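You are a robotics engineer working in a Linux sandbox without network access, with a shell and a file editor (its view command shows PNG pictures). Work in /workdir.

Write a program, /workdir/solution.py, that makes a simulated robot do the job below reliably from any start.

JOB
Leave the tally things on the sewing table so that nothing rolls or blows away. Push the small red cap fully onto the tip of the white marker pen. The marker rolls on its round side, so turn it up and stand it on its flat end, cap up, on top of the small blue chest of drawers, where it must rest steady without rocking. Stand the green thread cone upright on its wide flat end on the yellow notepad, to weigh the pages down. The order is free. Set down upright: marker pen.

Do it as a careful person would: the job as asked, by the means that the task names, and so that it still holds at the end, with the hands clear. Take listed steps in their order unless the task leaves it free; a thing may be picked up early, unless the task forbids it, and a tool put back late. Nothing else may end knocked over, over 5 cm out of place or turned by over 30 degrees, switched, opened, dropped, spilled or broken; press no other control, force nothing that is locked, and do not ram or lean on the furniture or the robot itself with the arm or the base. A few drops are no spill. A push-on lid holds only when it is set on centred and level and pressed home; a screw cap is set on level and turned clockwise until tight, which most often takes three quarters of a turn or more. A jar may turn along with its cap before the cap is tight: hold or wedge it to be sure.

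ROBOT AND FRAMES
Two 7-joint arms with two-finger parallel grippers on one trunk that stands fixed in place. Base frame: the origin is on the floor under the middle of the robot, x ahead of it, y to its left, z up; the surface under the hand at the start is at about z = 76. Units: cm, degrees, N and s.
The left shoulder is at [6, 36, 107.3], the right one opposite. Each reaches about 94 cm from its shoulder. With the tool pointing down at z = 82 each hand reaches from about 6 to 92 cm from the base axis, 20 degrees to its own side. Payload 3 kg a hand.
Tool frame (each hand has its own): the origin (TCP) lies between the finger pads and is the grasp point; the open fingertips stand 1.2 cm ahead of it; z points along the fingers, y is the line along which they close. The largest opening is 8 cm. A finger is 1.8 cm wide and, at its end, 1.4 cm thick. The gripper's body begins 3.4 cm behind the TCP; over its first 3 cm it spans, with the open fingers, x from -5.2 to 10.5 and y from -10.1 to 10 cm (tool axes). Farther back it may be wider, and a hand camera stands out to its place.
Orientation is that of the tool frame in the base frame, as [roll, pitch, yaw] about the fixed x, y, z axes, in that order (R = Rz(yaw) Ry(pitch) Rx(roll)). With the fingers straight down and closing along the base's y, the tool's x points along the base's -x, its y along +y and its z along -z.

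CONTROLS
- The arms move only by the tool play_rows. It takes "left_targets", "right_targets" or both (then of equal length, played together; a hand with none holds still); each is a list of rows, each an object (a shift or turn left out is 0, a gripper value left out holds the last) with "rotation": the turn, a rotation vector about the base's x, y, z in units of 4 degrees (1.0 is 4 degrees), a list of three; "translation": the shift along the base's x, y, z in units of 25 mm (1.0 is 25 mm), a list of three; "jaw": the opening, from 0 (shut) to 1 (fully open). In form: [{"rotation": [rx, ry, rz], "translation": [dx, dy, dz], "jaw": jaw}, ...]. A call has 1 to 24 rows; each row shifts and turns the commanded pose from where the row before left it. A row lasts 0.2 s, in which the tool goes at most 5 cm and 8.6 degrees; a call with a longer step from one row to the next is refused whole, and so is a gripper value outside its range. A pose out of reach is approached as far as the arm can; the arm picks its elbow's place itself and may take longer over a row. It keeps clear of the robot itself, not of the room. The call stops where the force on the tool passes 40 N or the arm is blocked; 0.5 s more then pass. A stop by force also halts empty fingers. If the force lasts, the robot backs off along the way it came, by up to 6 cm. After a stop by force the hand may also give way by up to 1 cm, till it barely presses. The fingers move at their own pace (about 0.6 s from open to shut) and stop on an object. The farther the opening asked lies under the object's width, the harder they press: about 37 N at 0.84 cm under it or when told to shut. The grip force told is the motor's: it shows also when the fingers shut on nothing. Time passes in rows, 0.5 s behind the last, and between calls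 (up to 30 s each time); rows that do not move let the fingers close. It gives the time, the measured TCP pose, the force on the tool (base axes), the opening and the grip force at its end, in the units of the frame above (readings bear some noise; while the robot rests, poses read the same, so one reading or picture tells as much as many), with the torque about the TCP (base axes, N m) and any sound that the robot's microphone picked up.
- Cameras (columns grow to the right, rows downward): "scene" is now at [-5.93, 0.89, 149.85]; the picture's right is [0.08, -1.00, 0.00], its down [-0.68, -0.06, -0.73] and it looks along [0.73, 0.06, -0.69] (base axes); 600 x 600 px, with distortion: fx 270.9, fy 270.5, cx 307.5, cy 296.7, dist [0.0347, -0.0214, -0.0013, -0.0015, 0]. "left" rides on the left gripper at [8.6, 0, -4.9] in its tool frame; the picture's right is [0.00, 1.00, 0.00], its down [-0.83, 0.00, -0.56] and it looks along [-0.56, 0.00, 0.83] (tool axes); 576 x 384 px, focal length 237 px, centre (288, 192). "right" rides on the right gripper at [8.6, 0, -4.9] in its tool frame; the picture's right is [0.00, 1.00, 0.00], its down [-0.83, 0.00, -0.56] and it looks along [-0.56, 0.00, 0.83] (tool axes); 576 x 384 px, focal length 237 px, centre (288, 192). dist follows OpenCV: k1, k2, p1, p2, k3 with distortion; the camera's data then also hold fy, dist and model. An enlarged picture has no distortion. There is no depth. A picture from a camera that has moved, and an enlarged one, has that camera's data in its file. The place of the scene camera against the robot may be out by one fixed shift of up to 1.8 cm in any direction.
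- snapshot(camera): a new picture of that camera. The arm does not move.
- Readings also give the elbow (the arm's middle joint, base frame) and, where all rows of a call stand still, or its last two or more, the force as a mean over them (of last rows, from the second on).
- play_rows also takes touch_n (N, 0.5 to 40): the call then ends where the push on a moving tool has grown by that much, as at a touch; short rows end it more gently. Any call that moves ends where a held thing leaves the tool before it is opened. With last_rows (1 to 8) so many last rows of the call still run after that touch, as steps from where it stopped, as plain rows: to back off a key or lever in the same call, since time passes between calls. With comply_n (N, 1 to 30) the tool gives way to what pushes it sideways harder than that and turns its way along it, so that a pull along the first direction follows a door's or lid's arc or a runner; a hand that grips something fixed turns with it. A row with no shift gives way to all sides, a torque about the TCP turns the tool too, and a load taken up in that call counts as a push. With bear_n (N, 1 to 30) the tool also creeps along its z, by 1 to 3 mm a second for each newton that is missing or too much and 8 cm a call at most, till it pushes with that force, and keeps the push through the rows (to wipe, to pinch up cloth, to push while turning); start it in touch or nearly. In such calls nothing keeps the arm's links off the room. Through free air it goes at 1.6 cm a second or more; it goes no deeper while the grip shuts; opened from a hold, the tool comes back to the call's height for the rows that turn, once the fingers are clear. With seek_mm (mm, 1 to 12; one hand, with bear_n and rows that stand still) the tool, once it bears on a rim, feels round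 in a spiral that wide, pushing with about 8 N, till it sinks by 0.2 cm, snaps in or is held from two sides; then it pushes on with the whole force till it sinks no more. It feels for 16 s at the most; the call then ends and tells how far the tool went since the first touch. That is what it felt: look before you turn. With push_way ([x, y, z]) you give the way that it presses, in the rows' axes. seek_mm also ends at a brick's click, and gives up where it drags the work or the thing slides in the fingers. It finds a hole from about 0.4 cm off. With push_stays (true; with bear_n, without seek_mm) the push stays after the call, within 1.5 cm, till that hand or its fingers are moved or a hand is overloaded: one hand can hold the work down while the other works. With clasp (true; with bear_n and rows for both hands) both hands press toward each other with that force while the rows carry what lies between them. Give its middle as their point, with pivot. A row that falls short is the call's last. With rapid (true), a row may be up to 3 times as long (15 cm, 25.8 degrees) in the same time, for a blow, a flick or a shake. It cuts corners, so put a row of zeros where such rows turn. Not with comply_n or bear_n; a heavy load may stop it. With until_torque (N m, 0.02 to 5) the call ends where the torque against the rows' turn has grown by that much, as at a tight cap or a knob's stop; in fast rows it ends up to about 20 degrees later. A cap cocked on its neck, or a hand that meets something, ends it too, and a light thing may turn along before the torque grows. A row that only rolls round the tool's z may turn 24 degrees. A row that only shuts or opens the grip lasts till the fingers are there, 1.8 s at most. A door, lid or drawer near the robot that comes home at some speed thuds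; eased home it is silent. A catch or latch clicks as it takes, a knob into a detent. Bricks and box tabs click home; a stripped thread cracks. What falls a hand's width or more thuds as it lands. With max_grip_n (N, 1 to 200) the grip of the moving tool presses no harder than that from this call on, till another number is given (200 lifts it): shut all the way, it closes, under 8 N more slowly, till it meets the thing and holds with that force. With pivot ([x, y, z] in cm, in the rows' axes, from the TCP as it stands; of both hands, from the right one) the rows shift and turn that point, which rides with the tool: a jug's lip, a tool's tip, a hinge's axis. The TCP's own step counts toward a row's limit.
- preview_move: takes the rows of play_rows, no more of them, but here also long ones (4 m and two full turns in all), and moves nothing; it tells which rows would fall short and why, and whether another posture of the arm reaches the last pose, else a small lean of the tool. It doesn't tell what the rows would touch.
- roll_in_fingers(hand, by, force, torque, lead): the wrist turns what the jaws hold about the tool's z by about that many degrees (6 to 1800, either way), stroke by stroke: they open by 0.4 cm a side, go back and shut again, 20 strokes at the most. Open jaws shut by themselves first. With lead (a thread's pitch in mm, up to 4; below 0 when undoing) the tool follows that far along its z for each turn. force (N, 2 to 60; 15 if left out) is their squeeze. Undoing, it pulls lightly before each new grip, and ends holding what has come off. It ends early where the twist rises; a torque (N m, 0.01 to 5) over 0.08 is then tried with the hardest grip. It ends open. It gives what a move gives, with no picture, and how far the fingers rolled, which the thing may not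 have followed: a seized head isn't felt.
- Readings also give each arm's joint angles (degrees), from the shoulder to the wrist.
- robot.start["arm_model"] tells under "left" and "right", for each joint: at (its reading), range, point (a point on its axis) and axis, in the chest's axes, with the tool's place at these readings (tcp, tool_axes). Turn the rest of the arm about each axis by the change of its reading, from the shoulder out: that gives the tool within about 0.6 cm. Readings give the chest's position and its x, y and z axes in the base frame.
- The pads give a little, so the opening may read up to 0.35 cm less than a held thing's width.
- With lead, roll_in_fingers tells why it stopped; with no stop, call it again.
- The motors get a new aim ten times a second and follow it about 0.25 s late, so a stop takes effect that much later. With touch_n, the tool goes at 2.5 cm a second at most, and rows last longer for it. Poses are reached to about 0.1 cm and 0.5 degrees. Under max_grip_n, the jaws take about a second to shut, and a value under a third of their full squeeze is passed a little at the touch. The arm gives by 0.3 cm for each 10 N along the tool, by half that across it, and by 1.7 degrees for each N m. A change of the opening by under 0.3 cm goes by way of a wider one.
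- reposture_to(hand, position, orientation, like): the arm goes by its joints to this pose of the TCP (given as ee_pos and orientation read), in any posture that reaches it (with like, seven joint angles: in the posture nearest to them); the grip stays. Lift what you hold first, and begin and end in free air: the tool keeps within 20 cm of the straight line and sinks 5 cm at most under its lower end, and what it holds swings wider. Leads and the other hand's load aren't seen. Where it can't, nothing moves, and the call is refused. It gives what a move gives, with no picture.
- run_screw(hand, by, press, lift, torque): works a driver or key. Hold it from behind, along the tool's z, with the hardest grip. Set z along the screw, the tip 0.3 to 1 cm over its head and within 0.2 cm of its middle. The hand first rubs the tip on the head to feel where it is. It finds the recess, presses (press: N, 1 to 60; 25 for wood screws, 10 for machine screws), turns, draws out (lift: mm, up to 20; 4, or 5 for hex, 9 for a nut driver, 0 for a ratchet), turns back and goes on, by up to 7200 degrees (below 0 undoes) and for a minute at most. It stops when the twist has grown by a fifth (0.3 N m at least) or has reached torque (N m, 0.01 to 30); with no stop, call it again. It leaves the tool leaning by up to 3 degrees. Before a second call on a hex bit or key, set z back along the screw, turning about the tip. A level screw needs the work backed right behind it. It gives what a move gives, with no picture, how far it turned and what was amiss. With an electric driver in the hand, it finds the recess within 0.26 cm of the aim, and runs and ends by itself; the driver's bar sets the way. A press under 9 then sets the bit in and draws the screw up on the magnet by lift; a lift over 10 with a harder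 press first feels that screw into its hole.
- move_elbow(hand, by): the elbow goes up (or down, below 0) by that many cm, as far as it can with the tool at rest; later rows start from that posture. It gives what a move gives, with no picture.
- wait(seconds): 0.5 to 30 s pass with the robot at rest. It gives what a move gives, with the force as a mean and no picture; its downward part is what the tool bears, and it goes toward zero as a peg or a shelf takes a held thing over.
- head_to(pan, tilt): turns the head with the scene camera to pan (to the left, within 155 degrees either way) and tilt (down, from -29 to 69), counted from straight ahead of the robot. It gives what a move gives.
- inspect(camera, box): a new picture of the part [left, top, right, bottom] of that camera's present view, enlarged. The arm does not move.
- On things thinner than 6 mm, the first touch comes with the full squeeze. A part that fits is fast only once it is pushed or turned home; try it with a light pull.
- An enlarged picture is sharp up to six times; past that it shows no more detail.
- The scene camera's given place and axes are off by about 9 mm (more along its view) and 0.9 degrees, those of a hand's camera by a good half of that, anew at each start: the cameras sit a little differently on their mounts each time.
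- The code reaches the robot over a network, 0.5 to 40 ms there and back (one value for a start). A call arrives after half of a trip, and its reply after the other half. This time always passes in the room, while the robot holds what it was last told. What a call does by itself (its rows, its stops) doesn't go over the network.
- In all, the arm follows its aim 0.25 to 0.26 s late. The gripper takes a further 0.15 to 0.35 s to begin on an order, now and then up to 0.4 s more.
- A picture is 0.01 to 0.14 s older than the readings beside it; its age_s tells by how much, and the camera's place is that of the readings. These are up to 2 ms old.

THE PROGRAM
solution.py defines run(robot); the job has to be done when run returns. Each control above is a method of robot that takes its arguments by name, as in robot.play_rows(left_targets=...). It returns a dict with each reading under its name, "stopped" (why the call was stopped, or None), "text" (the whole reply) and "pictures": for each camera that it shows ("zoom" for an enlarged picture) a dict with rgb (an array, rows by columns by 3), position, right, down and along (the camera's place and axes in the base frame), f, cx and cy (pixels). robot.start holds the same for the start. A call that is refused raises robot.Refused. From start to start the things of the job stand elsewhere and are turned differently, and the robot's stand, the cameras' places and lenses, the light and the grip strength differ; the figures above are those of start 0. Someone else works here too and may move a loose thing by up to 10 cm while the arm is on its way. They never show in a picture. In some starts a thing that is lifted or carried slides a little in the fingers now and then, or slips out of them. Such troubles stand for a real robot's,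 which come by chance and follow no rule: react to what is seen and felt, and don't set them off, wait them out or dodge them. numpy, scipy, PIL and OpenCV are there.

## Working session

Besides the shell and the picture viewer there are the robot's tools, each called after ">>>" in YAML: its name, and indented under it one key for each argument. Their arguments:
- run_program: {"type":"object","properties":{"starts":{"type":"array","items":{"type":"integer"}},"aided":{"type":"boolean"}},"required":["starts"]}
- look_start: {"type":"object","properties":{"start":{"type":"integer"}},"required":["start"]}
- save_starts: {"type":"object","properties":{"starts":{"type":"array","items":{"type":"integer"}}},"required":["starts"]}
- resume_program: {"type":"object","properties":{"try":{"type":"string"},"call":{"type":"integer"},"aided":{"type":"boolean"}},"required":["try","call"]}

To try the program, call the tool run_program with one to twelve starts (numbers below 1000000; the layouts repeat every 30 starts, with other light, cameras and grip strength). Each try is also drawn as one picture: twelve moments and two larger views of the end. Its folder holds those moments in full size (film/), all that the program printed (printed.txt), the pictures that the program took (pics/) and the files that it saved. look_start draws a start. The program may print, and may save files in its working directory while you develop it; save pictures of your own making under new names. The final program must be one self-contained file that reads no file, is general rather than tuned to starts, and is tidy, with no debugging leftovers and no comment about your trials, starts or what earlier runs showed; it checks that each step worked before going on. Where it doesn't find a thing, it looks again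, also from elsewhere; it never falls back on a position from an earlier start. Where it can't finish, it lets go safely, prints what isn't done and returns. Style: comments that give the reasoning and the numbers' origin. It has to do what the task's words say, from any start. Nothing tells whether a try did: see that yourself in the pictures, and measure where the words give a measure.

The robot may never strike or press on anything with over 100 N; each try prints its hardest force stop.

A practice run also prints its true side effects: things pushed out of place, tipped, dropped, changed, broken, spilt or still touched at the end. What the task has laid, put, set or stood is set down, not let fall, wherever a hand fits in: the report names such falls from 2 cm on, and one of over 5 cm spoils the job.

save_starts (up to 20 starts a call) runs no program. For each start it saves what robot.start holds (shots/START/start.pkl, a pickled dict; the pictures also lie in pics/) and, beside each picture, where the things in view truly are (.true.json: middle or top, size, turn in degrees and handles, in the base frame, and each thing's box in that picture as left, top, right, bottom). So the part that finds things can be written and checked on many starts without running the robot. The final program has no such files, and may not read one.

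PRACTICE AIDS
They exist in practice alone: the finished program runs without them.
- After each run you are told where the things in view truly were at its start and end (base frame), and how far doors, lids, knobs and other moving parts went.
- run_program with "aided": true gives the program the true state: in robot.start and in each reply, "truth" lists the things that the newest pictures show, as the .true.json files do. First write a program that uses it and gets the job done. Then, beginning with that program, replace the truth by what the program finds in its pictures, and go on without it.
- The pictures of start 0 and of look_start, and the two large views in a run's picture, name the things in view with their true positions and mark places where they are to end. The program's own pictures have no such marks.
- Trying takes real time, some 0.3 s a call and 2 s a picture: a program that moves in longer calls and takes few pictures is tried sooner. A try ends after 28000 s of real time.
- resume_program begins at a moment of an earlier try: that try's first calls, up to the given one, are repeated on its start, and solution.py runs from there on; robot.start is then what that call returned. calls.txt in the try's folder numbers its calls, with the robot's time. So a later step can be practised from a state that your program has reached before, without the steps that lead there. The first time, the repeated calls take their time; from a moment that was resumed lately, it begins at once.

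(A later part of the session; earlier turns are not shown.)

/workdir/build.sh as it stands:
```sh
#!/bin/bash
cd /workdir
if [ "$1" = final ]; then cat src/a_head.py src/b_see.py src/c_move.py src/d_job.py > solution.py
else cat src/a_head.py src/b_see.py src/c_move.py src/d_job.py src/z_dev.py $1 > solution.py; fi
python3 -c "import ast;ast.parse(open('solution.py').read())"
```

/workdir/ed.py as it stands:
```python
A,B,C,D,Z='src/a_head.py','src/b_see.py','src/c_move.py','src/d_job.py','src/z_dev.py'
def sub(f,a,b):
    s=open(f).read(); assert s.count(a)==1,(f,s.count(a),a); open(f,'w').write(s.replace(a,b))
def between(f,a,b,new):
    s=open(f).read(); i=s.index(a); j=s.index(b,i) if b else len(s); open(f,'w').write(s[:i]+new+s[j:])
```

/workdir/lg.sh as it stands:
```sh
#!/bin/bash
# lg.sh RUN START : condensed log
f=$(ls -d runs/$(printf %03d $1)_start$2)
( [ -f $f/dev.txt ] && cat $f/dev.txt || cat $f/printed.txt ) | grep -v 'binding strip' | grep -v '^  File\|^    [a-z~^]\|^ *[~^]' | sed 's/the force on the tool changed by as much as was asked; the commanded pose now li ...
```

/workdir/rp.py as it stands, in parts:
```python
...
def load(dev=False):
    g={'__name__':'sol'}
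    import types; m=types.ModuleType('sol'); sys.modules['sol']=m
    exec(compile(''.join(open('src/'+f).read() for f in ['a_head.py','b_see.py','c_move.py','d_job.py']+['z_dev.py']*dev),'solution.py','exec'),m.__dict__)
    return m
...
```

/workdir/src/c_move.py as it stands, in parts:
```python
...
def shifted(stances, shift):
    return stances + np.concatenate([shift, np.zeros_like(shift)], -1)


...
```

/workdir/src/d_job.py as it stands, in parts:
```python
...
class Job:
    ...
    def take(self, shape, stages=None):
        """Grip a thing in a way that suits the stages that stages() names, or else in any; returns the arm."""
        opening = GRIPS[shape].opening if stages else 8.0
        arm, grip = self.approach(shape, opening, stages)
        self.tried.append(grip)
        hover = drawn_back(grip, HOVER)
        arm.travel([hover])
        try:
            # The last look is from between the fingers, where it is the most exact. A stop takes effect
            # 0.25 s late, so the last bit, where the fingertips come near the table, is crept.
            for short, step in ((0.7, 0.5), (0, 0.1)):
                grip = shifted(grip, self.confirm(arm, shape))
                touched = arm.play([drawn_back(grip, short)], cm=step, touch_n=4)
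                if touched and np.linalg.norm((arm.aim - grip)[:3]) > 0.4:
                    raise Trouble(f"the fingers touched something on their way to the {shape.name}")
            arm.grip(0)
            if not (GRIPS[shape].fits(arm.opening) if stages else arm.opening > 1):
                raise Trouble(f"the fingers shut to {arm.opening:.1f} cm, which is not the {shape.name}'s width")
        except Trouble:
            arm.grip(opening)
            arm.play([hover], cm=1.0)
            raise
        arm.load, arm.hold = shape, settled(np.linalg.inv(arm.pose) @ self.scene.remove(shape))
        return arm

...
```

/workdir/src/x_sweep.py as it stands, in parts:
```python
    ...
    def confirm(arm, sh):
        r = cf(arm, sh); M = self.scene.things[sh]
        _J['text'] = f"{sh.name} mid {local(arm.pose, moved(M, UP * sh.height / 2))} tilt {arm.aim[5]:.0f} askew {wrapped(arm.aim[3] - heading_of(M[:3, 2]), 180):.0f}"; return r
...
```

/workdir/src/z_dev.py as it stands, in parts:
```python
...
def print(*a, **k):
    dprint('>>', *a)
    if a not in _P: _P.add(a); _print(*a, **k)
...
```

>>> run_program:
  starts: [2,7,10,15,16,27]
  aided: true

```text
start 2: the program ran to its end; ended at 608 s after 312 calls; force stops 0; side effects: none; picture: runs/037_start2/film.png
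truly, at the start (base frame, cm): marker pen middle [66.9, 25.9, 76.9], turned 124.0 degrees; small parts chest middle [83.1, 5.2, 82.1], turned -179.0 degrees; green thread cone middle [62.7, -40.8, 82.0], turned -163.0 degrees; tally pad middle [94.3, -33.2, 76.4], turned -175.0 degrees; marker cap middle [63.0, 14.8, 78.3], turned 180.0 degrees; red thread cone middle [78.5, -9.0, 89.0], turned 180.0 degrees; upper parts drawer middle [82.4, 5.2, 83.7], slid to 0.0 (shut 0.0, open 11.0)
truly, at the end (base frame, cm): marker pen middle [73.8, 26.5, 82.1], turned -61.0 degrees; small parts chest middle [83.8, 4.7, 82.1], turned -179.0 degrees; green thread cone middle [62.7, -40.8, 82.0], turned -163.0 degrees; tally pad middle [94.3, -33.2, 76.4], turned -175.0 degrees; marker cap middle [68.5, 10.9, 76.8], turned 109.0 degrees; upper parts drawer middle [83.1, 4.7, 83.7], slid to 0.01 (shut 0.0, open 11.0); red thread cone middle [78.5, -9.0, 89.0], turned 180.0 degrees; lower parts drawer middle [83.0, 4.7, 77.9], slid to 0.12 (shut 0.0, open 11.0); handwheel middle [93.3, 14.5, 96.2], turned to 0.0 degrees (shut 0.0, open 360.0)
truly, parts that move: upper parts drawer slides from 0 (shut) to 110 (open) mm: 0 at the start, 0 to 0.1 on the way, 0.1 at the end; handwheel turns from 0 (shut) to 360 (open) degrees: 0 at the start, 0 to 0 on the way, 0 at the end; lower parts drawer slides from 0 (shut) to 110 (open) mm: 0 at the start, 0 to 1.2 on the way, 1.2 at the end; reverse lever turns from 0 (shut) to 25 (open) degrees: -0 at the start, -0 to -0 on the way, -0 at the end; stitch length dial turns from -105 (shut) to 105 (open) degrees: -15 at the start, -15 to -15 on the way, -15 at the end; bobbin winder latch turns from -35 (shut) to 10 (open) degrees: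 -35 at the start, -35 to -35 on the way, -35 at the end; power switch turns from -40 (shut) to 40 (open) degrees: 40 at the start, 40 to 40 on the way, 40 at the end
Setback: no hand can take the marker pen where it has to go.
SWEEP FAILED marker pen mid [ 0.72 -0.52  7.46] tilt -25 askew 29 the marker pen has been moved
Setback: the marker pen has been moved.
Setback: the marker pen is no longer in the fingers.
Setback: the marker pen does not show in the fingers as it should.
Setback: injected.
Setback: no hand can take the cap where it has to go.
SWEEP FAILED cap mid [ 0.52 -0.73  2.32] tilt 45 askew -60 the fingers shut to 0.0 cm, which is not the cap's width
Setback: the fingers shut to 0.0 cm, which is not the cap's width.
SWEEP FAILED cap mid [ 0.52 -0.73  2.32] tilt 45 askew -60 no hand can take the cap where it has to go
SWEEP FAILED cap mid [ 0.52 -0.73  2.32] tilt 45 askew -60 no hand can take the cap where it has to go
SWEEP FAILED cap mid [ 0.52 -0.73  2.32] tilt 45 askew -60 no hand can take the cap where it has to go
SWEEP FAILED cap mid [ 0.52 -0.73  2.32] tilt 45 askew -60 no hand can take the cap where it has to go
SWEPT cap mid [ 0.91 -1.91  2.7 ] tilt 45 askew -30 opening 1.58
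Setback: the left hand fell short by 2.6 cm.
Not done: the marker does not stand capped on the chest.
#27 SLIP marker pen by [ 1.11 -0.06  6.49] z [67.7, 26.3, 77.1] tilt 88 open 0.85 F 0.1 t=65.5
#28 SLIP marker pen by [-0.15 -0.03  0.3 ] z [67.9, 26.4, 76.9] tilt 90 open 0.03 F 28.1 t=66.6
#44 SLIP marker pen by [1.56 0.25 6.15] z [68.4, 26.9, 77.4] tilt 86 open 1.67 F 0.0 t=99.4
#49 SLIP marker pen by [-0.06  0.25  0.52] z [68.5, 27.2, 76.9] tilt 90 open 0.0 F 28.0 t=103.9

start 7: the program ran to its end; ended at 369 s after 183 calls; force stops 0; side effects: none; picture: runs/037_start7/film.png
truly, at the start (base frame, cm): marker pen middle [61.8, 25.9, 76.9], turned 124.0 degrees; small parts chest middle [80.4, 26.8, 82.1], turned -19.0 degrees; green thread cone middle [55.3, -21.8, 82.0], turned -85.0 degrees; tally pad middle [77.4, -36.1, 76.4], turned 98.0 degrees; red thread cone middle [73.5, -9.0, 89.0], turned -180.0 degrees; handwheel middle [88.3, 14.5, 96.2], turned to 0.0 degrees (shut 0.0, open 360.0); speed dial middle [93.9, 18.6, 103.7], turned to 0.0 degrees (shut -90.0, open 90.0); bobbin winder latch middle [93.3, 11.9, 102.0], turned to -35.0 degrees (shut -35.0, open 10.0); marker cap middle [58.0, 14.8, 78.3], turned -180.0 degrees; bobbin winder spindle middle [96.5, 12.4, 101.4], turned to 0.0 degrees (shut 0.0, open 360.0); stitch length dial middle [96.5, 20.7, 92.8], turned to -15.0 degrees (shut -105.0, open 105.0); reverse lever middle [96.2, 21.1, 86.8], turned to -0.0 degrees (shut 0.0, open 25.0)
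truly, at the end (base frame, cm): marker pen middle [80.7, 26.9, 94.3], turned -41.0 degrees; small parts chest middle [80.4, 26.8, 82.1], turned -19.0 degrees; green thread cone middle [55.3, -21.8, 82.0], turned -85.0 degrees; tally pad middle [77.4, -36.1, 76.4], turned 98.0 degrees; marker cap middle [80.5, 26.9, 99.3], turned 97.0 degrees; red thread cone middle [73.5, -9.0, 89.0], turned -180.0 degrees; handwheel middle [88.3, 14.5, 96.2], turned to 0.0 degrees (shut 0.0, open 360.0); speed dial middle [93.9, 18.6, 103.7], turned to 0.0 degrees (shut -90.0, open 90.0); bobbin winder latch middle [93.3, 11.9, 102.0], turned to -35.0 degrees (shut -35.0, open 10.0); upper parts drawer middle [81.1, 26.6, 83.7], slid to 0.0 (shut 0.0, open 11.0); bobbin winder spindle middle [96.5, 12.4, 101.4], turned to 0.0 degrees (shut 0.0, open 360.0); stitch length dial middle [96.5, 20.7, 92.8], turned to -15.0 degrees (shut -105.0, open 105.0)
truly, parts that move: handwheel turns from 0 (shut) to 360 (open) degrees: 0 at the start, 0 to 0 on the way, 0 at the end; speed dial turns from -90 (shut) to 90 (open) degrees: 0 at the start, 0 to 0 on the way, 0 at the end; bobbin winder latch turns from -35 (shut) to 10 (open) degrees: -35 at the start, -35 to -35 on the way, -35 at the end; bobbin winder spindle turns from 0 (shut) to 360 (open) degrees: 0 at the start, 0 to 0 on the way, 0 at the end; stitch length dial turns from -105 (shut) to 105 (open) degrees: -15 at the start, -15 to -15 on the way, -15 at the end; reverse lever turns from 0 (shut) to 25 (open) degrees: -0 at the start, -0 to -0 on the way, -0 at the end; upper parts drawer slides from 0 (shut) to 110 (open) mm: 0 at the start, 0 to 0 on the way, 0 at the end; counter reset button slides from 0 (shut) to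 3 (open) mm: -0 at the start, -0 to -0 on the way, -0 at the end
Setback: no hand can take the marker pen where it has to go.
SWEPT marker pen mid [ 0.5  -0.65  1.32] tilt -25 askew -44 opening 1.64
Setback: injected.
Setback: no hand can take the cap where it has to go.
SWEPT cap mid [0.66 1.3  1.93] tilt 30 askew 60 opening 1.62
Done.
#94 SLIP cap by [ 1.81 -1.23  2.45] z [63.9, 13.0, 76.9] tilt 90 open 0.01 F 34.1 t=176.9
#108 MOVED marker cap [63.9, 13.0, 76.9] -100.0 -> [64.1, 15.4, 77.3] -33.0 tilt 97 t=206.8

start 10: the program ran to its end; ended at 326 s after 179 calls; force stops 0; side effects: none; picture: runs/037_start10/film.png
truly, at the start (base frame, cm): marker pen middle [66.9, 30.9, 76.9], turned 124.0 degrees; small parts chest middle [83.9, 12.3, 82.1], turned 8.0 degrees; green thread cone middle [60.7, -22.1, 82.0], turned 121.0 degrees; tally pad middle [91.4, -25.0, 76.4], turned -81.0 degrees; red thread cone middle [78.5, -4.0, 89.0], turned 180.0 degrees; marker cap middle [63.0, 19.8, 78.3], turned 180.0 degrees
truly, at the end (base frame, cm): marker pen middle [84.0, 12.2, 94.3], turned -79.0 degrees; small parts chest middle [83.9, 12.3, 82.1], turned 8.0 degrees; green thread cone middle [60.7, -22.1, 82.0], turned 121.0 degrees; tally pad middle [91.4, -25.0, 76.4], turned -81.0 degrees; red thread cone middle [78.5, -4.0, 89.0], turned 180.0 degrees; marker cap middle [84.1, 12.2, 99.3], turned -82.0 degrees
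truly, parts that move: handwheel turns from 0 (shut) to 360 (open) degrees: 0 at the start, 0 to 0 on the way, 0 at the end; reverse lever turns from 0 (shut) to 25 (open) degrees: -0 at the start, -0 to -0 on the way, -0 at the end; stitch length dial turns from -105 (shut) to 105 (open) degrees: -15 at the start, -15 to -15 on the way, -15 at the end; bobbin winder latch turns from -35 (shut) to 10 (open) degrees: -35 at the start, -35 to -35 on the way, -35 at the end; power switch turns from -40 (shut) to 40 (open) degrees: 40 at the start, 40 to 40 on the way, 40 at the end; upper parts drawer slides from 0 (shut) to 110 (open) mm: 0 at the start, 0 to 0 on the way, 0 at the end; bobbin winder spindle turns from 0 (shut) to 360 (open) degrees: 0 at the start, 0 to 0 on the way, 0 at the end; needle lamp switch turns from -40 (shut) to 40 (open) degrees: -40 at the start, -40 to -40 on the way, -40 at the end
Setback: no hand can take the marker pen where it has to go.
SWEEP FAILED marker pen mid [-1.32  2.48  7.11] tilt 45 askew -0 the marker pen has been moved
Setback: the marker pen has been moved.
Setback: injected.
Setback: no hand can take the cap where it has to go.
SWEPT cap mid [-0.67  0.64  1.19] tilt 45 askew -45 opening 1.93
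Done.
#96 SLIP cap by [-1.89  3.16  1.96] z [63.9, 16.9, 76.8] tilt 90 open 0.0 F 15.3 t=146.1

start 15: the program ran to its end; ended at 304 s after 157 calls; force stops 0; side effects: none; picture: runs/037_start15/film.png
truly, at the start (base frame, cm): marker pen middle [66.9, 35.9, 76.9], turned 124.0 degrees; small parts chest middle [86.1, 26.6, 82.1], turned -106.0 degrees; green thread cone middle [62.0, -15.0, 82.0], turned 180.0 degrees; tally pad middle [81.4, -15.7, 76.4], turned 162.0 degrees; marker cap middle [63.0, 24.8, 78.3], turned 180.0 degrees; red thread cone middle [78.5, 1.0, 89.0], turned 180.0 degrees; upper parts drawer middle [85.9, 25.9, 83.7], slid to 0.0 (shut 0.0, open 11.0); spare presser foot middle [82.5, 25.5, 78.1], turned -106.0 degrees; lower parts drawer middle [85.9, 25.9, 77.9], slid to 0.0 (shut 0.0, open 11.0); handwheel middle [93.3, 24.5, 96.2], turned to 0.0 degrees (shut 0.0, open 360.0)
truly, at the end (base frame, cm): marker pen middle [86.2, 26.4, 94.3], turned 54.0 degrees; small parts chest middle [86.1, 26.6, 82.1], turned -106.0 degrees; green thread cone middle [62.0, -15.0, 82.0], turned 180.0 degrees; tally pad middle [81.4, -15.7, 76.4], turned 162.0 degrees; red thread cone middle [78.5, 1.0, 89.0], turned 180.0 degrees; marker cap middle [86.4, 26.5, 99.3], turned -47.0 degrees; upper parts drawer middle [85.9, 25.9, 83.7], slid to 0.0 (shut 0.0, open 11.0); spare presser foot middle [82.5, 25.5, 78.1], turned -106.0 degrees; handwheel middle [93.3, 24.5, 96.2], turned to 0.0 degrees (shut 0.0, open 360.0)
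truly, parts that move: upper parts drawer slides from 0 (shut) to 110 (open) mm: 0 at the start, 0 to 0 on the way, 0 at the end; lower parts drawer slides from 0 (shut) to 110 (open) mm: 0 at the start, 0 to 0 on the way, 0 at the end; handwheel turns from 0 (shut) to 360 (open) degrees: 0 at the start, 0 to 0 on the way, 0 at the end; reverse lever turns from 0 (shut) to 25 (open) degrees: -0 at the start, -0 to -0 on the way, -0 at the end; bobbin winder latch turns from -35 (shut) to 10 (open) degrees: -35 at the start, -35 to -35 on the way, -35 at the end; power switch turns from -40 (shut) to 40 (open) degrees: 40 at the start, 40 to 40 on the way, 40 at the end; stitch length dial turns from -105 (shut) to 105 (open) degrees: -15 at the start, -15 to -15 on the way, -15 at the end; needle lamp switch turns from -40 (shut) to 40 (open) degrees: -40 at the start, -40 to -40 on the way, -40 at the end
Setback: no hand can take the marker pen where it has to go.
SWEEP FAILED None the marker pen has been moved
Setback: the marker pen has been moved.
Setback: injected.
Setback: no hand can take the cap where it has to go.
SWEPT cap mid [-1.18 -0.86  1.23] tilt 0 askew -30 opening 1.96
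Done.
#6 MOVED marker pen [66.9, 35.9, 76.9] 124.0 -> [64.8, 33.5, 76.9] -55.0 tilt 90 t=17.9
#7 MOVED marker pen [64.8, 33.5, 76.9] -55.0 -> [64.0, 32.7, 76.9] -54.0 tilt 90 t=None
#8 MOVED marker pen [64.0, 32.7, 76.9] -54.0 -> [62.2, 30.1, 76.9] -53.0 tilt 90 t=19.6
#68 SLIP cap by [-3.17  2.42  0.36] z [70.5, 21.5, 77.0] tilt 90 open 0.05 F 29.2 t=116.7

start 16: the program ran to its end; ended at 317 s after 163 calls; force stops 0; side effects: none; picture: runs/037_start16/film.png
truly, at the start (base frame, cm): marker pen middle [66.8, 30.9, 76.9], turned 124.0 degrees; small parts chest middle [87.2, 23.1, 82.1], turned 168.0 degrees; green thread cone middle [63.6, -31.5, 82.0], turned -135.0 degrees; tally pad middle [84.1, -18.6, 76.4], turned 13.0 degrees; red thread cone middle [78.5, -4.0, 89.0], turned -180.0 degrees; marker cap middle [63.0, 19.8, 78.3], turned -180.0 degrees; handwheel middle [93.3, 19.5, 96.2], turned to 0.0 degrees (shut 0.0, open 360.0); upper parts drawer middle [86.5, 23.3, 83.7], slid to 0.0 (shut 0.0, open 11.0); bobbin winder latch middle [98.3, 16.9, 102.0], turned to -35.0 degrees (shut -35.0, open 10.0); lower parts drawer middle [86.5, 23.3, 77.9], slid to 0.0 (shut 0.0, open 11.0); stitch length dial middle [101.5, 25.7, 92.8], turned to -15.0 degrees (shut -105.0, open 105.0); reverse lever middle [101.2, 26.1, 86.8], turned to -0.0 degrees (shut 0.0, open 25.0)
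truly, at the end (base frame, cm): marker pen middle [85.0, 23.3, 94.3], turned -100.0 degrees; small parts chest middle [87.2, 23.1, 82.1], turned 168.0 degrees; green thread cone middle [63.6, -31.5, 82.0], turned -135.0 degrees; tally pad middle [84.1, -18.6, 76.4], turned 13.0 degrees; marker cap middle [85.0, 23.1, 99.3], turned 178.0 degrees; red thread cone middle [78.5, -4.0, 89.0], turned -180.0 degrees; handwheel middle [93.3, 19.5, 96.2], turned to 0.0 degrees (shut 0.0, open 360.0); speed dial middle [98.9, 23.6, 103.7], turned to 0.0 degrees (shut -90.0, open 90.0); upper parts drawer middle [86.5, 23.3, 83.7], slid to 0.0 (shut 0.0, open 11.0); bobbin winder latch middle [98.3, 16.9, 102.0], turned to -35.0 degrees (shut -35.0, open 10.0); bobbin winder spindle middle [101.5, 17.4, 101.4], turned to 0.0 degrees (shut 0.0, open 360.0); lower parts drawer middle [86.5, 23.3, 77.9], slid to 0.0 (shut 0.0, open 11.0); stitch length dial middle [101.5, 25.7, 92.8], turned to -15.0 degrees (shut -105.0, open 105.0)
truly, parts that move: handwheel turns from 0 (shut) to 360 (open) degrees: 0 at the start, 0 to 0 on the way, 0 at the end; upper parts drawer slides from 0 (shut) to 110 (open) mm: 0 at the start, 0 to 0 on the way, 0 at the end; bobbin winder latch turns from -35 (shut) to 10 (open) degrees: -35 at the start, -35 to -35 on the way, -35 at the end; lower parts drawer slides from 0 (shut) to 110 (open) mm: 0 at the start, 0 to 0 on the way, 0 at the end; stitch length dial turns from -105 (shut) to 105 (open) degrees: -15 at the start, -15 to -15 on the way, -15 at the end; reverse lever turns from 0 (shut) to 25 (open) degrees: -0 at the start, -0 to -0 on the way, -0 at the end; power switch turns from -40 (shut) to 40 (open) degrees: 40 at the start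, 40 to 40 on the way, 40 at the end; speed dial turns from -90 (shut) to 90 (open) degrees: 0 at the start, 0 to 0 on the way, 0 at the end
Setback: no hand can take the marker pen where it has to go.
SWEEP FAILED marker pen mid [-1.62  2.59  6.63] tilt 45 askew -0 the marker pen has been moved
Setback: the marker pen has been moved.
Setback: injected.
Setback: no hand can take the cap where it has to go.
SWEPT cap mid [-0.52  0.63  1.32] tilt 45 askew 30 opening 1.92
Done.
#79 SLIP cap by [1.56 1.95 2.77] z [67.3, 20.1, 76.8] tilt 90 open 0.0 F 25.7 t=131.9

start 27: the program ran to its end; ended at 387 s after 203 calls; force stops 0; side effects: none; picture: runs/037_start27/film.png
truly, at the start (base frame, cm): marker pen middle [61.9, 30.9, 76.9], turned 124.0 degrees; small parts chest middle [78.4, 25.6, 82.1], turned -90.0 degrees; green thread cone middle [62.3, -14.0, 82.0], turned -26.0 degrees; tally pad middle [79.9, -20.4, 76.4], turned 3.0 degrees; red thread cone middle [73.5, -4.0, 89.0], turned 180.0 degrees; marker cap middle [58.0, 19.8, 78.3], turned 180.0 degrees; upper parts drawer middle [78.4, 24.8, 83.7], slid to 0.0 (shut 0.0, open 11.0); handwheel middle [88.3, 19.5, 96.2], turned to 0.0 degrees (shut 0.0, open 360.0); speed dial middle [93.9, 23.5, 103.7], turned to 0.0 degrees (shut -90.0, open 90.0); spare presser foot middle [75.2, 23.6, 78.1], turned -90.0 degrees; lower parts drawer middle [78.4, 24.8, 77.9], slid to 0.0 (shut 0.0, open 11.0)
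truly, at the end (base frame, cm): marker pen middle [78.7, 26.1, 94.3], turned -67.0 degrees; small parts chest middle [78.4, 25.6, 82.1], turned -90.0 degrees; green thread cone middle [62.3, -14.0, 82.0], turned -26.0 degrees; tally pad middle [79.9, -20.4, 76.4], turned 3.0 degrees; red thread cone middle [73.5, -4.0, 89.0], turned 180.0 degrees; marker cap middle [78.6, 25.9, 99.3], turned 148.0 degrees; upper parts drawer middle [78.4, 24.8, 83.7], slid to 0.0 (shut 0.0, open 11.0); handwheel middle [88.3, 19.5, 96.2], turned to 0.0 degrees (shut 0.0, open 360.0); speed dial middle [93.9, 23.5, 103.7], turned to 0.0 degrees (shut -90.0, open 90.0)
truly, parts that move: upper parts drawer slides from 0 (shut) to 110 (open) mm: 0 at the start, 0 to 0 on the way, 0 at the end; handwheel turns from 0 (shut) to 360 (open) degrees: 0 at the start, 0 to 0 on the way, 0 at the end; speed dial turns from -90 (shut) to 90 (open) degrees: 0 at the start, 0 to 0 on the way, 0 at the end; lower parts drawer slides from 0 (shut) to 110 (open) mm: 0 at the start, 0 to 0 on the way, 0 at the end; power switch turns from -40 (shut) to 40 (open) degrees: 40 at the start, 40 to 40 on the way, 40 at the end; reverse lever turns from 0 (shut) to 25 (open) degrees: -0 at the start, -0 to -0 on the way, -0 at the end; bobbin winder latch turns from -35 (shut) to 10 (open) degrees: -35 at the start, -35 to -35 on the way, -35 at the end; stitch length dial turns from -105 (shut) to 105 (open) degrees: -15 at the start, -15 to -15 on the way, -15 at the end
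Setback: no hand can take the marker pen where it has to go.
SWEPT marker pen mid [1.08 1.43 2.18] tilt 30 askew 15 opening 1.62
Setback: injected.
Setback: no hand can take the cap where it has to go.
SWEPT cap mid [-1.26 -2.63  1.52] tilt -12 askew -0 opening 1.66
Done.
#15 MOVED marker pen [61.9, 30.9, 76.9] 124.0 -> [61.2, 32.4, 76.9] -40.0 tilt 90 t=29.2
#123 SLIP cap by [0.92 2.06 3.84] z [66.2, 21.0, 76.8] tilt 90 open 0.0 F 33.8 t=214.2
#137 MOVED marker cap [66.2, 21.0, 76.8] 122.0 -> [65.0, 23.5, 77.0] 125.0 tilt 90 t=240.0
```

```bash
cd /workdir && ./lg.sh 37 2 170 | grep -v ' look \| plan ' | sed -n '/SWEEP\|injected/,$p' | tail -75 | cut -c1-170; echo; for s in 10 16; do ./lg.sh 37 $s 150 | grep -B4 'has been moved' | head -5; done
```

```text
#202 travel 0.2s left #0 [ 50.79 18.26 114.28 0. 0.] q [ 18 -14 3 123 1 70 21] t=355.3
 #204 travel 0.1s left #0 [ 66.74 11.36 103.27 -0. 0.1 0.3 ] q [19 21 4 96 -2 64 23] t=359.2
 #206 peer 2.5s 
>> Setback: no hand can take the cap where it has to go.
#206 recover 0.0s 
 #207 travel 0.0s left #0 [ 66.82 11.46 103. 0. 0.] q [19 21 4 97 -2 62 23] t=363.7
 #209 peer 2.2s 
 #210 travel 0.0s left #0 [ 66.8 11.48 103. 0. 0.] q [19 21 4 97 -2 62 23] t=368.8
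 #212 peer 2.2s 
 #213 travel 0.1s left #0 [75.92 31.47 90.73 89.94 -0.14 44.9 ] q [-7 42 1 86 49 68 58] t=377.9
 #215 focus 0.6s marker pen True [-0.03 -0.1] tilt 0.0/0 at [75.9, 26.4, 82.1]
 #216 travel 0.0s left #0 [75.87 31.25 87.95 90. 0. 45. ] q [-5 44 -1 85 51 67 56] t=382.6
 #217 focus 0.6s marker pen True [ 0.01 -0.04] tilt 0.0/0 at [75.9, 26.4, 82.1]
 #219 focus 0.6s marker pen True [ 0.04 -0.08] tilt 0.0/0 at [75.9, 26.4, 82.1]
 #221 take 6.7s 
 #223 check_hold 1.2s marker pen along 8.51 off [0.03 0.01 0.03] ang 45.7 -0.0 clipy -1.00 open 1.64 [-0.11 -0.08 0.16] tilt 0.8/1 at [76.0, 26.3, 83.0]
 #225 check_hold 0.2s marker pen along 8.48 off [0.03 0.02 0.04] ang 45.7 -0.2 clipy -1.00 open 1.64 [-0.01 -0.06 0.18] tilt 0.9/1 at [75.9, 26.2, 84.5]
 #228 travel 0.1s left #0 [65.78 26.29 86.98 75. -0.19 45.65] q [ -3 34 2 104 47 67 45] t=398.5
 #229 check_hold 0.2s marker pen along 8.48 off [0.03 0.01 0.03] ang 45.6 -0.2 clipy -1.00 open 1.64 [-0.06 -0.04 0.12] tilt 0.3/1 at [65.7, 26.2, 84.6]
 #232 STOP stopped in row 15 (left hand): TOUCH []
 #237 focus 0.5s marker pen True [-0.07 -0.07] tilt 0.0/0 at [65.8, 26.2, 82.1]
 #237 set_down 3.0s 
#237 make_way 18.6s 
 #238 travel 0.3s left #0 [ 66.79 11.5 103. 0. 0.] q [17 21 5 97 -2 63 23] t=414.7
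 #240 peer 2.3s 
>> Setback: no hand can take the cap where it has to go.
#240 recover 0.0s 
 #241 travel 0.0s left #0 [ 66.79 11.46 103. 0. 0.] q [17 21 5 96 -2 63 23] t=418.8
 #243 peer 2.2s 
 #244 travel 0.0s left #0 [ 66.78 11.48 103. 0. 0.] q [17 21 5 97 -2 63 23] t=423.9
 #246 peer 1.6s 
 #247 travel 0.1s left #0 [68.21 30.42 91. 60. 0. 45. ] q [-6 40 1 86 35 85 41] t=430.8
 #249 focus 0.3s marker pen True [-0.08 -0.13] tilt 0.0/0 at [65.8, 26.2, 82.1]
 #250 travel 0.0s left #0 [68.2 30.36 87.95 60. 0. 45. ] q [-6 43 1 86 35 83 40] t=434.6
 #251 focus 0.4s marker pen True [-0.06 -0.09] tilt 0.0/0 at [65.8, 26.2, 82.1]
 #253 focus 0.6s marker pen True [-0.06 -0.08] tilt 0.0/0 at [65.8, 26.2, 82.1]
 #255 take 5.0s 
 #257 check_hold 0.7s marker pen along 7.00 off [ 0.14 -0.01 0.14] ang 45.1 0.0 clipy -0.85 open 1.67 [-0.04 -0.15 0.16] tilt 0.4/0 at [65.8, 26.3, 84.4]
 #260 travel 0.1s left #0 [73.74 26.45 85.5 90. 0.02 45.05] q [-3 43 2 92 52 61 55] t=447.7
 #261 check_hold 0.9s marker pen along 6.96 off [ 0.15 -0. 0.15] ang 45.0 -0.2 clipy -0.86 open 1.67 [ 0.03 -0.09 0.15] tilt 0.3/0 at [73.7, 26.5, 84.5]
 #264 STOP stopped in row 14 (left hand): TOUCH []
 #269 focus 0.5s marker pen True [ 0.02 -0.14] tilt 0.0/0 at [73.8, 26.5, 82.1]
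 #269 set_down 3.3s 
#269 make_way 15.5s 
 #270 travel 0.2s left #0 [ 74.43 10.8 103. 50. 0. 15. ] q [16 41 1 63 13 82 64] t=464.7
 #272 peer 2.3s 
>> Setback: no hand can take the cap where it has to go.
#272 recover 0.0s 
 #273 travel 0.0s left #0 [ 74.41 10.69 103. 50. 0. 15. ] q [16 41 1 64 13 82 65] t=470.3
 #275 peer 2.2s 
 #277 travel 0.7s left #0 [ 65.63 11.77 91. -200.04 0. 45. ] q [ 0 28 17 111 -134 3 -55] t=484.6
 #279 focus 1.0s cap True [-0.06 -0.05 0.02] tilt 90.0/90 at [72.7, 10.8, 76.8]
 #280 travel 0.0s left #0 [ 65.55 11.63 82.63 -199.98 0. 45. ] q [ -6 38 25 110 -147 13 -47] t=488.4
 #281 focus 1.2s cap True [ 0.02 -0.08 0.03] tilt 90.0/90 at [72.7, 10.8, 76.8]
 #283 focus 1.2s cap True [ 0.08 -0.06 0.02] tilt 90.0/90 at [72.7, 10.8, 76.8]
 #285 MOVED marker cap [72.7, 10.8, 76.8] 101.0 -> [73.2, 9.2, 76.8] 80.0 tilt 90 t=498.1
 #285 take 6.4s 
 #287 SLIP cap by [-0.8 -0.05 0.01] z [72.2, 9.2, 81.5] tilt 36 open 1.55 F 36.0 t=531.4
 #293 STOP None ['left hand out of reach, approached as far as the arm can: row 1 (row 1: joint 5, 6 at its end (1 is at the shoulder); short by 0.4 cm and 6.0 degrees)']
>> Setback: the left hand fell short by 2.6 cm.
 #294 check_hold 0.9s cap along 5.84 off [-2.55 -0.09 0.7 ] ang -15.4 0.3 clipy 0.97 open 1.55 [-0.2 -0.08 -1.35] tilt 60.7/36 at [69.0, 10.8, 94.5]
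 #300 STOP stopped in row 13 (left hand): TOUCH []
 #301 MOVED marker cap [69.0, 10.9, 78.3] 157.0 -> [68.5, 10.9, 76.8] 109.0 tilt 90 t=572.9
 #304 give_up_load 1.9s 
#304 recover 3.1s 
 #304 peer 0.2s 
 #305 peer 0.2s 
 #305 peer 0.2s 
 #306 travel 0.1s right #0 [ 61.99 -28.75 103. 0. 0.] q [ 3 5 4 118 0 57 8] t=581.7
 #308 peer 3.6s 
>> Setback: no hand can take the cap where it has to go.
#308 recover 0.0s 
 #310 STOP None ['left hand out of reach, approached as far as the arm can: row 6 (row 6: joint 5, 6 at its end (1 is at the shoulder); short by 0.4 cm and 0.0 degrees)']
#311 travel 0.0s right #0 [ 56.32 -35.96 106.3 0. 0.] q [ 0 -7 0 128 0 59 0] t=608.0
>> Not done: the marker does not stand capped on the chest.

 #5 plan 2.9s left marker pen [(-146, 45), (-146, 30), (-146, 30), (-146, 30), (-146, 45), (-146, 30)] [22. 22. 22. 23. 24. 25.]
 #6 travel 0.1s left #0 [ 61.98 30.59 82.63 -145.76 0. 45. ] q [ 9 24 -1 128 -107 30 -38] t=22.6
 #7 focus 0.6s marker pen True [-0.03 -0.04] tilt 90.0/90 at [66.9, 30.9, 76.9]
 #9 focus 0.0s marker pen False n/a
>> Setback: the marker pen has been moved.
 #6 plan 2.9s left marker pen [(-146, 45), (-146, 45), (-146, 30), (-146, 30), (-146, 30), (-146, 45)] [20. 21. 21. 21. 22. 22.]
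 #7 travel 0.1s left #0 [ 62.32 31.07 82.63 -145.61 0. 45. ] q [ 8 25 0 128 -107 30 -38] t=23.7
 #8 focus 0.6s marker pen True [0.02 0.04] tilt 90.0/90 at [66.8, 30.9, 76.9]
 #10 focus 0.0s marker pen False n/a
>> Setback: the marker pen has been moved.
```

```bash
cd /workdir && python3 - <<'EOF'
import pickle,numpy as np
np.set_printoptions(precision=1,suppress=True,linewidth=200)
st,log=pickle.load(open('runs/037_start2/log.pkl','rb')); last=None
for i,(n,k,r) in enumerate(log,1):
    for t in r.get('truth') or []:
        if t['name']=='small parts chest' and t['centre']!=last: last=t['centre']; print(i,n,last,r.get('time'))
    if n=='play_rows' and 'left_force' in r and np.linalg.norm(r['left_force'])>2.5: print('   F',i,np.array(r['left_force']),np.array(r['left_ee_pos']),np.array(r['left_orientation']),r['left_opening'])
EOF
./lg.sh 37 2 150 | grep -v ' look \| plan \|peer' | grep -n -A7 'injected' | head -30;  ./lg.sh 37 2 150 | grep -B7 -A2 'shut to 0.0' | grep -v ' look ' | head -12
```

```text
1 inspect [83.1, 5.2, 82.1] None
131 play_rows [83.3, 5.1, 82.1] 228.1
285 play_rows [83.7, 5.0, 82.1] 498.1
286 play_rows [83.8, 4.7, 82.1] 499.3
56:>> Setback: injected.
57- #118 SLIP cap by [ 1.15 -4.08 2.64] z [70.8, 11.5, 76.8] tilt 90 open 0.01 F 17.9 t=198.8
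58- #122 give_up_load 2.0s 
59-#122 recover 2.0s 
60->> Setback: no hand can take the cap where it has to go.
61-#122 recover 0.0s 
62- #123 travel 0.2s left #0 [ 65.28 15.35 91. 139.66 0. 45. ] q [ 17 22 6 119 110 12 55] t=213.5
63- #125 focus 1.3s cap True [ 0. -0. 0.03] tilt 90.0/90 at [70.8, 11.5, 76.8]
 #125 focus 1.3s cap True [ 0. -0. 0.03] tilt 90.0/90 at [70.8, 11.5, 76.8]
 #125 plan 1.0s left cap [(139, 45), (139, 45), (139, 45), (139, 45), (124, 45), (-191, 45)] [34. 35. 37. 43. 58. 78.]
 #126 travel 0.1s left #0 [ 65.29 15.39 82.63 139.17 0. 45. ] q [ 19 32 2 114 125 17 39] t=218.1
 #127 focus 1.2s cap True [-0.04 -0.03 0.03] tilt 90.0/90 at [70.8, 11.5, 76.8]
 #129 focus 1.3s cap True [ 0.02 -0.02 0.03] tilt 90.0/90 at [70.8, 11.5, 76.8]
 #131 MOVED marker cap [70.8, 11.5, 76.8] 110.0 -> [72.7, 10.8, 76.8] 101.0 tilt 90 t=228.1
>> Setback: the fingers shut to 0.0 cm, which is not the cap's width.
#133 recover 0.0s 
 #133 plan 1.5s left cap [(7, -18), (7, -25), (-5, -25), (-5, -25)] [59. 67. 80. 80.]
```

```bash
cd /workdir && cat > e29.py <<'EOF'
from ed import *
sub(D,'''            # The last look is from between the fingers, where it is the most exact. A stop takes effect
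            # 0.25 s late, so the last bit, where the fingertips come near the table, is crept.
            for short, step in ((0.7, 0.5), (0, 0.1)):
                grip = shifted(grip, self.confirm(arm, shape))
''','''            # The last look is from between the fingers, where it is the most exact; a grip that only moves
            # a thing needs none, and may have its coloured end out of sight by then. A stop takes effect
            # 0.25 s late, so the last bit, where the fingertips come near the table, is crept.
            for short, step in ((0.7, 0.5), (0, 0.1)):
                if stages or short:
                    grip = shifted(grip, self.confirm(arm, shape))
''')
EOF
python3 e29.py && ./build.sh src/x_corner.py
```

```text
(no output)
```

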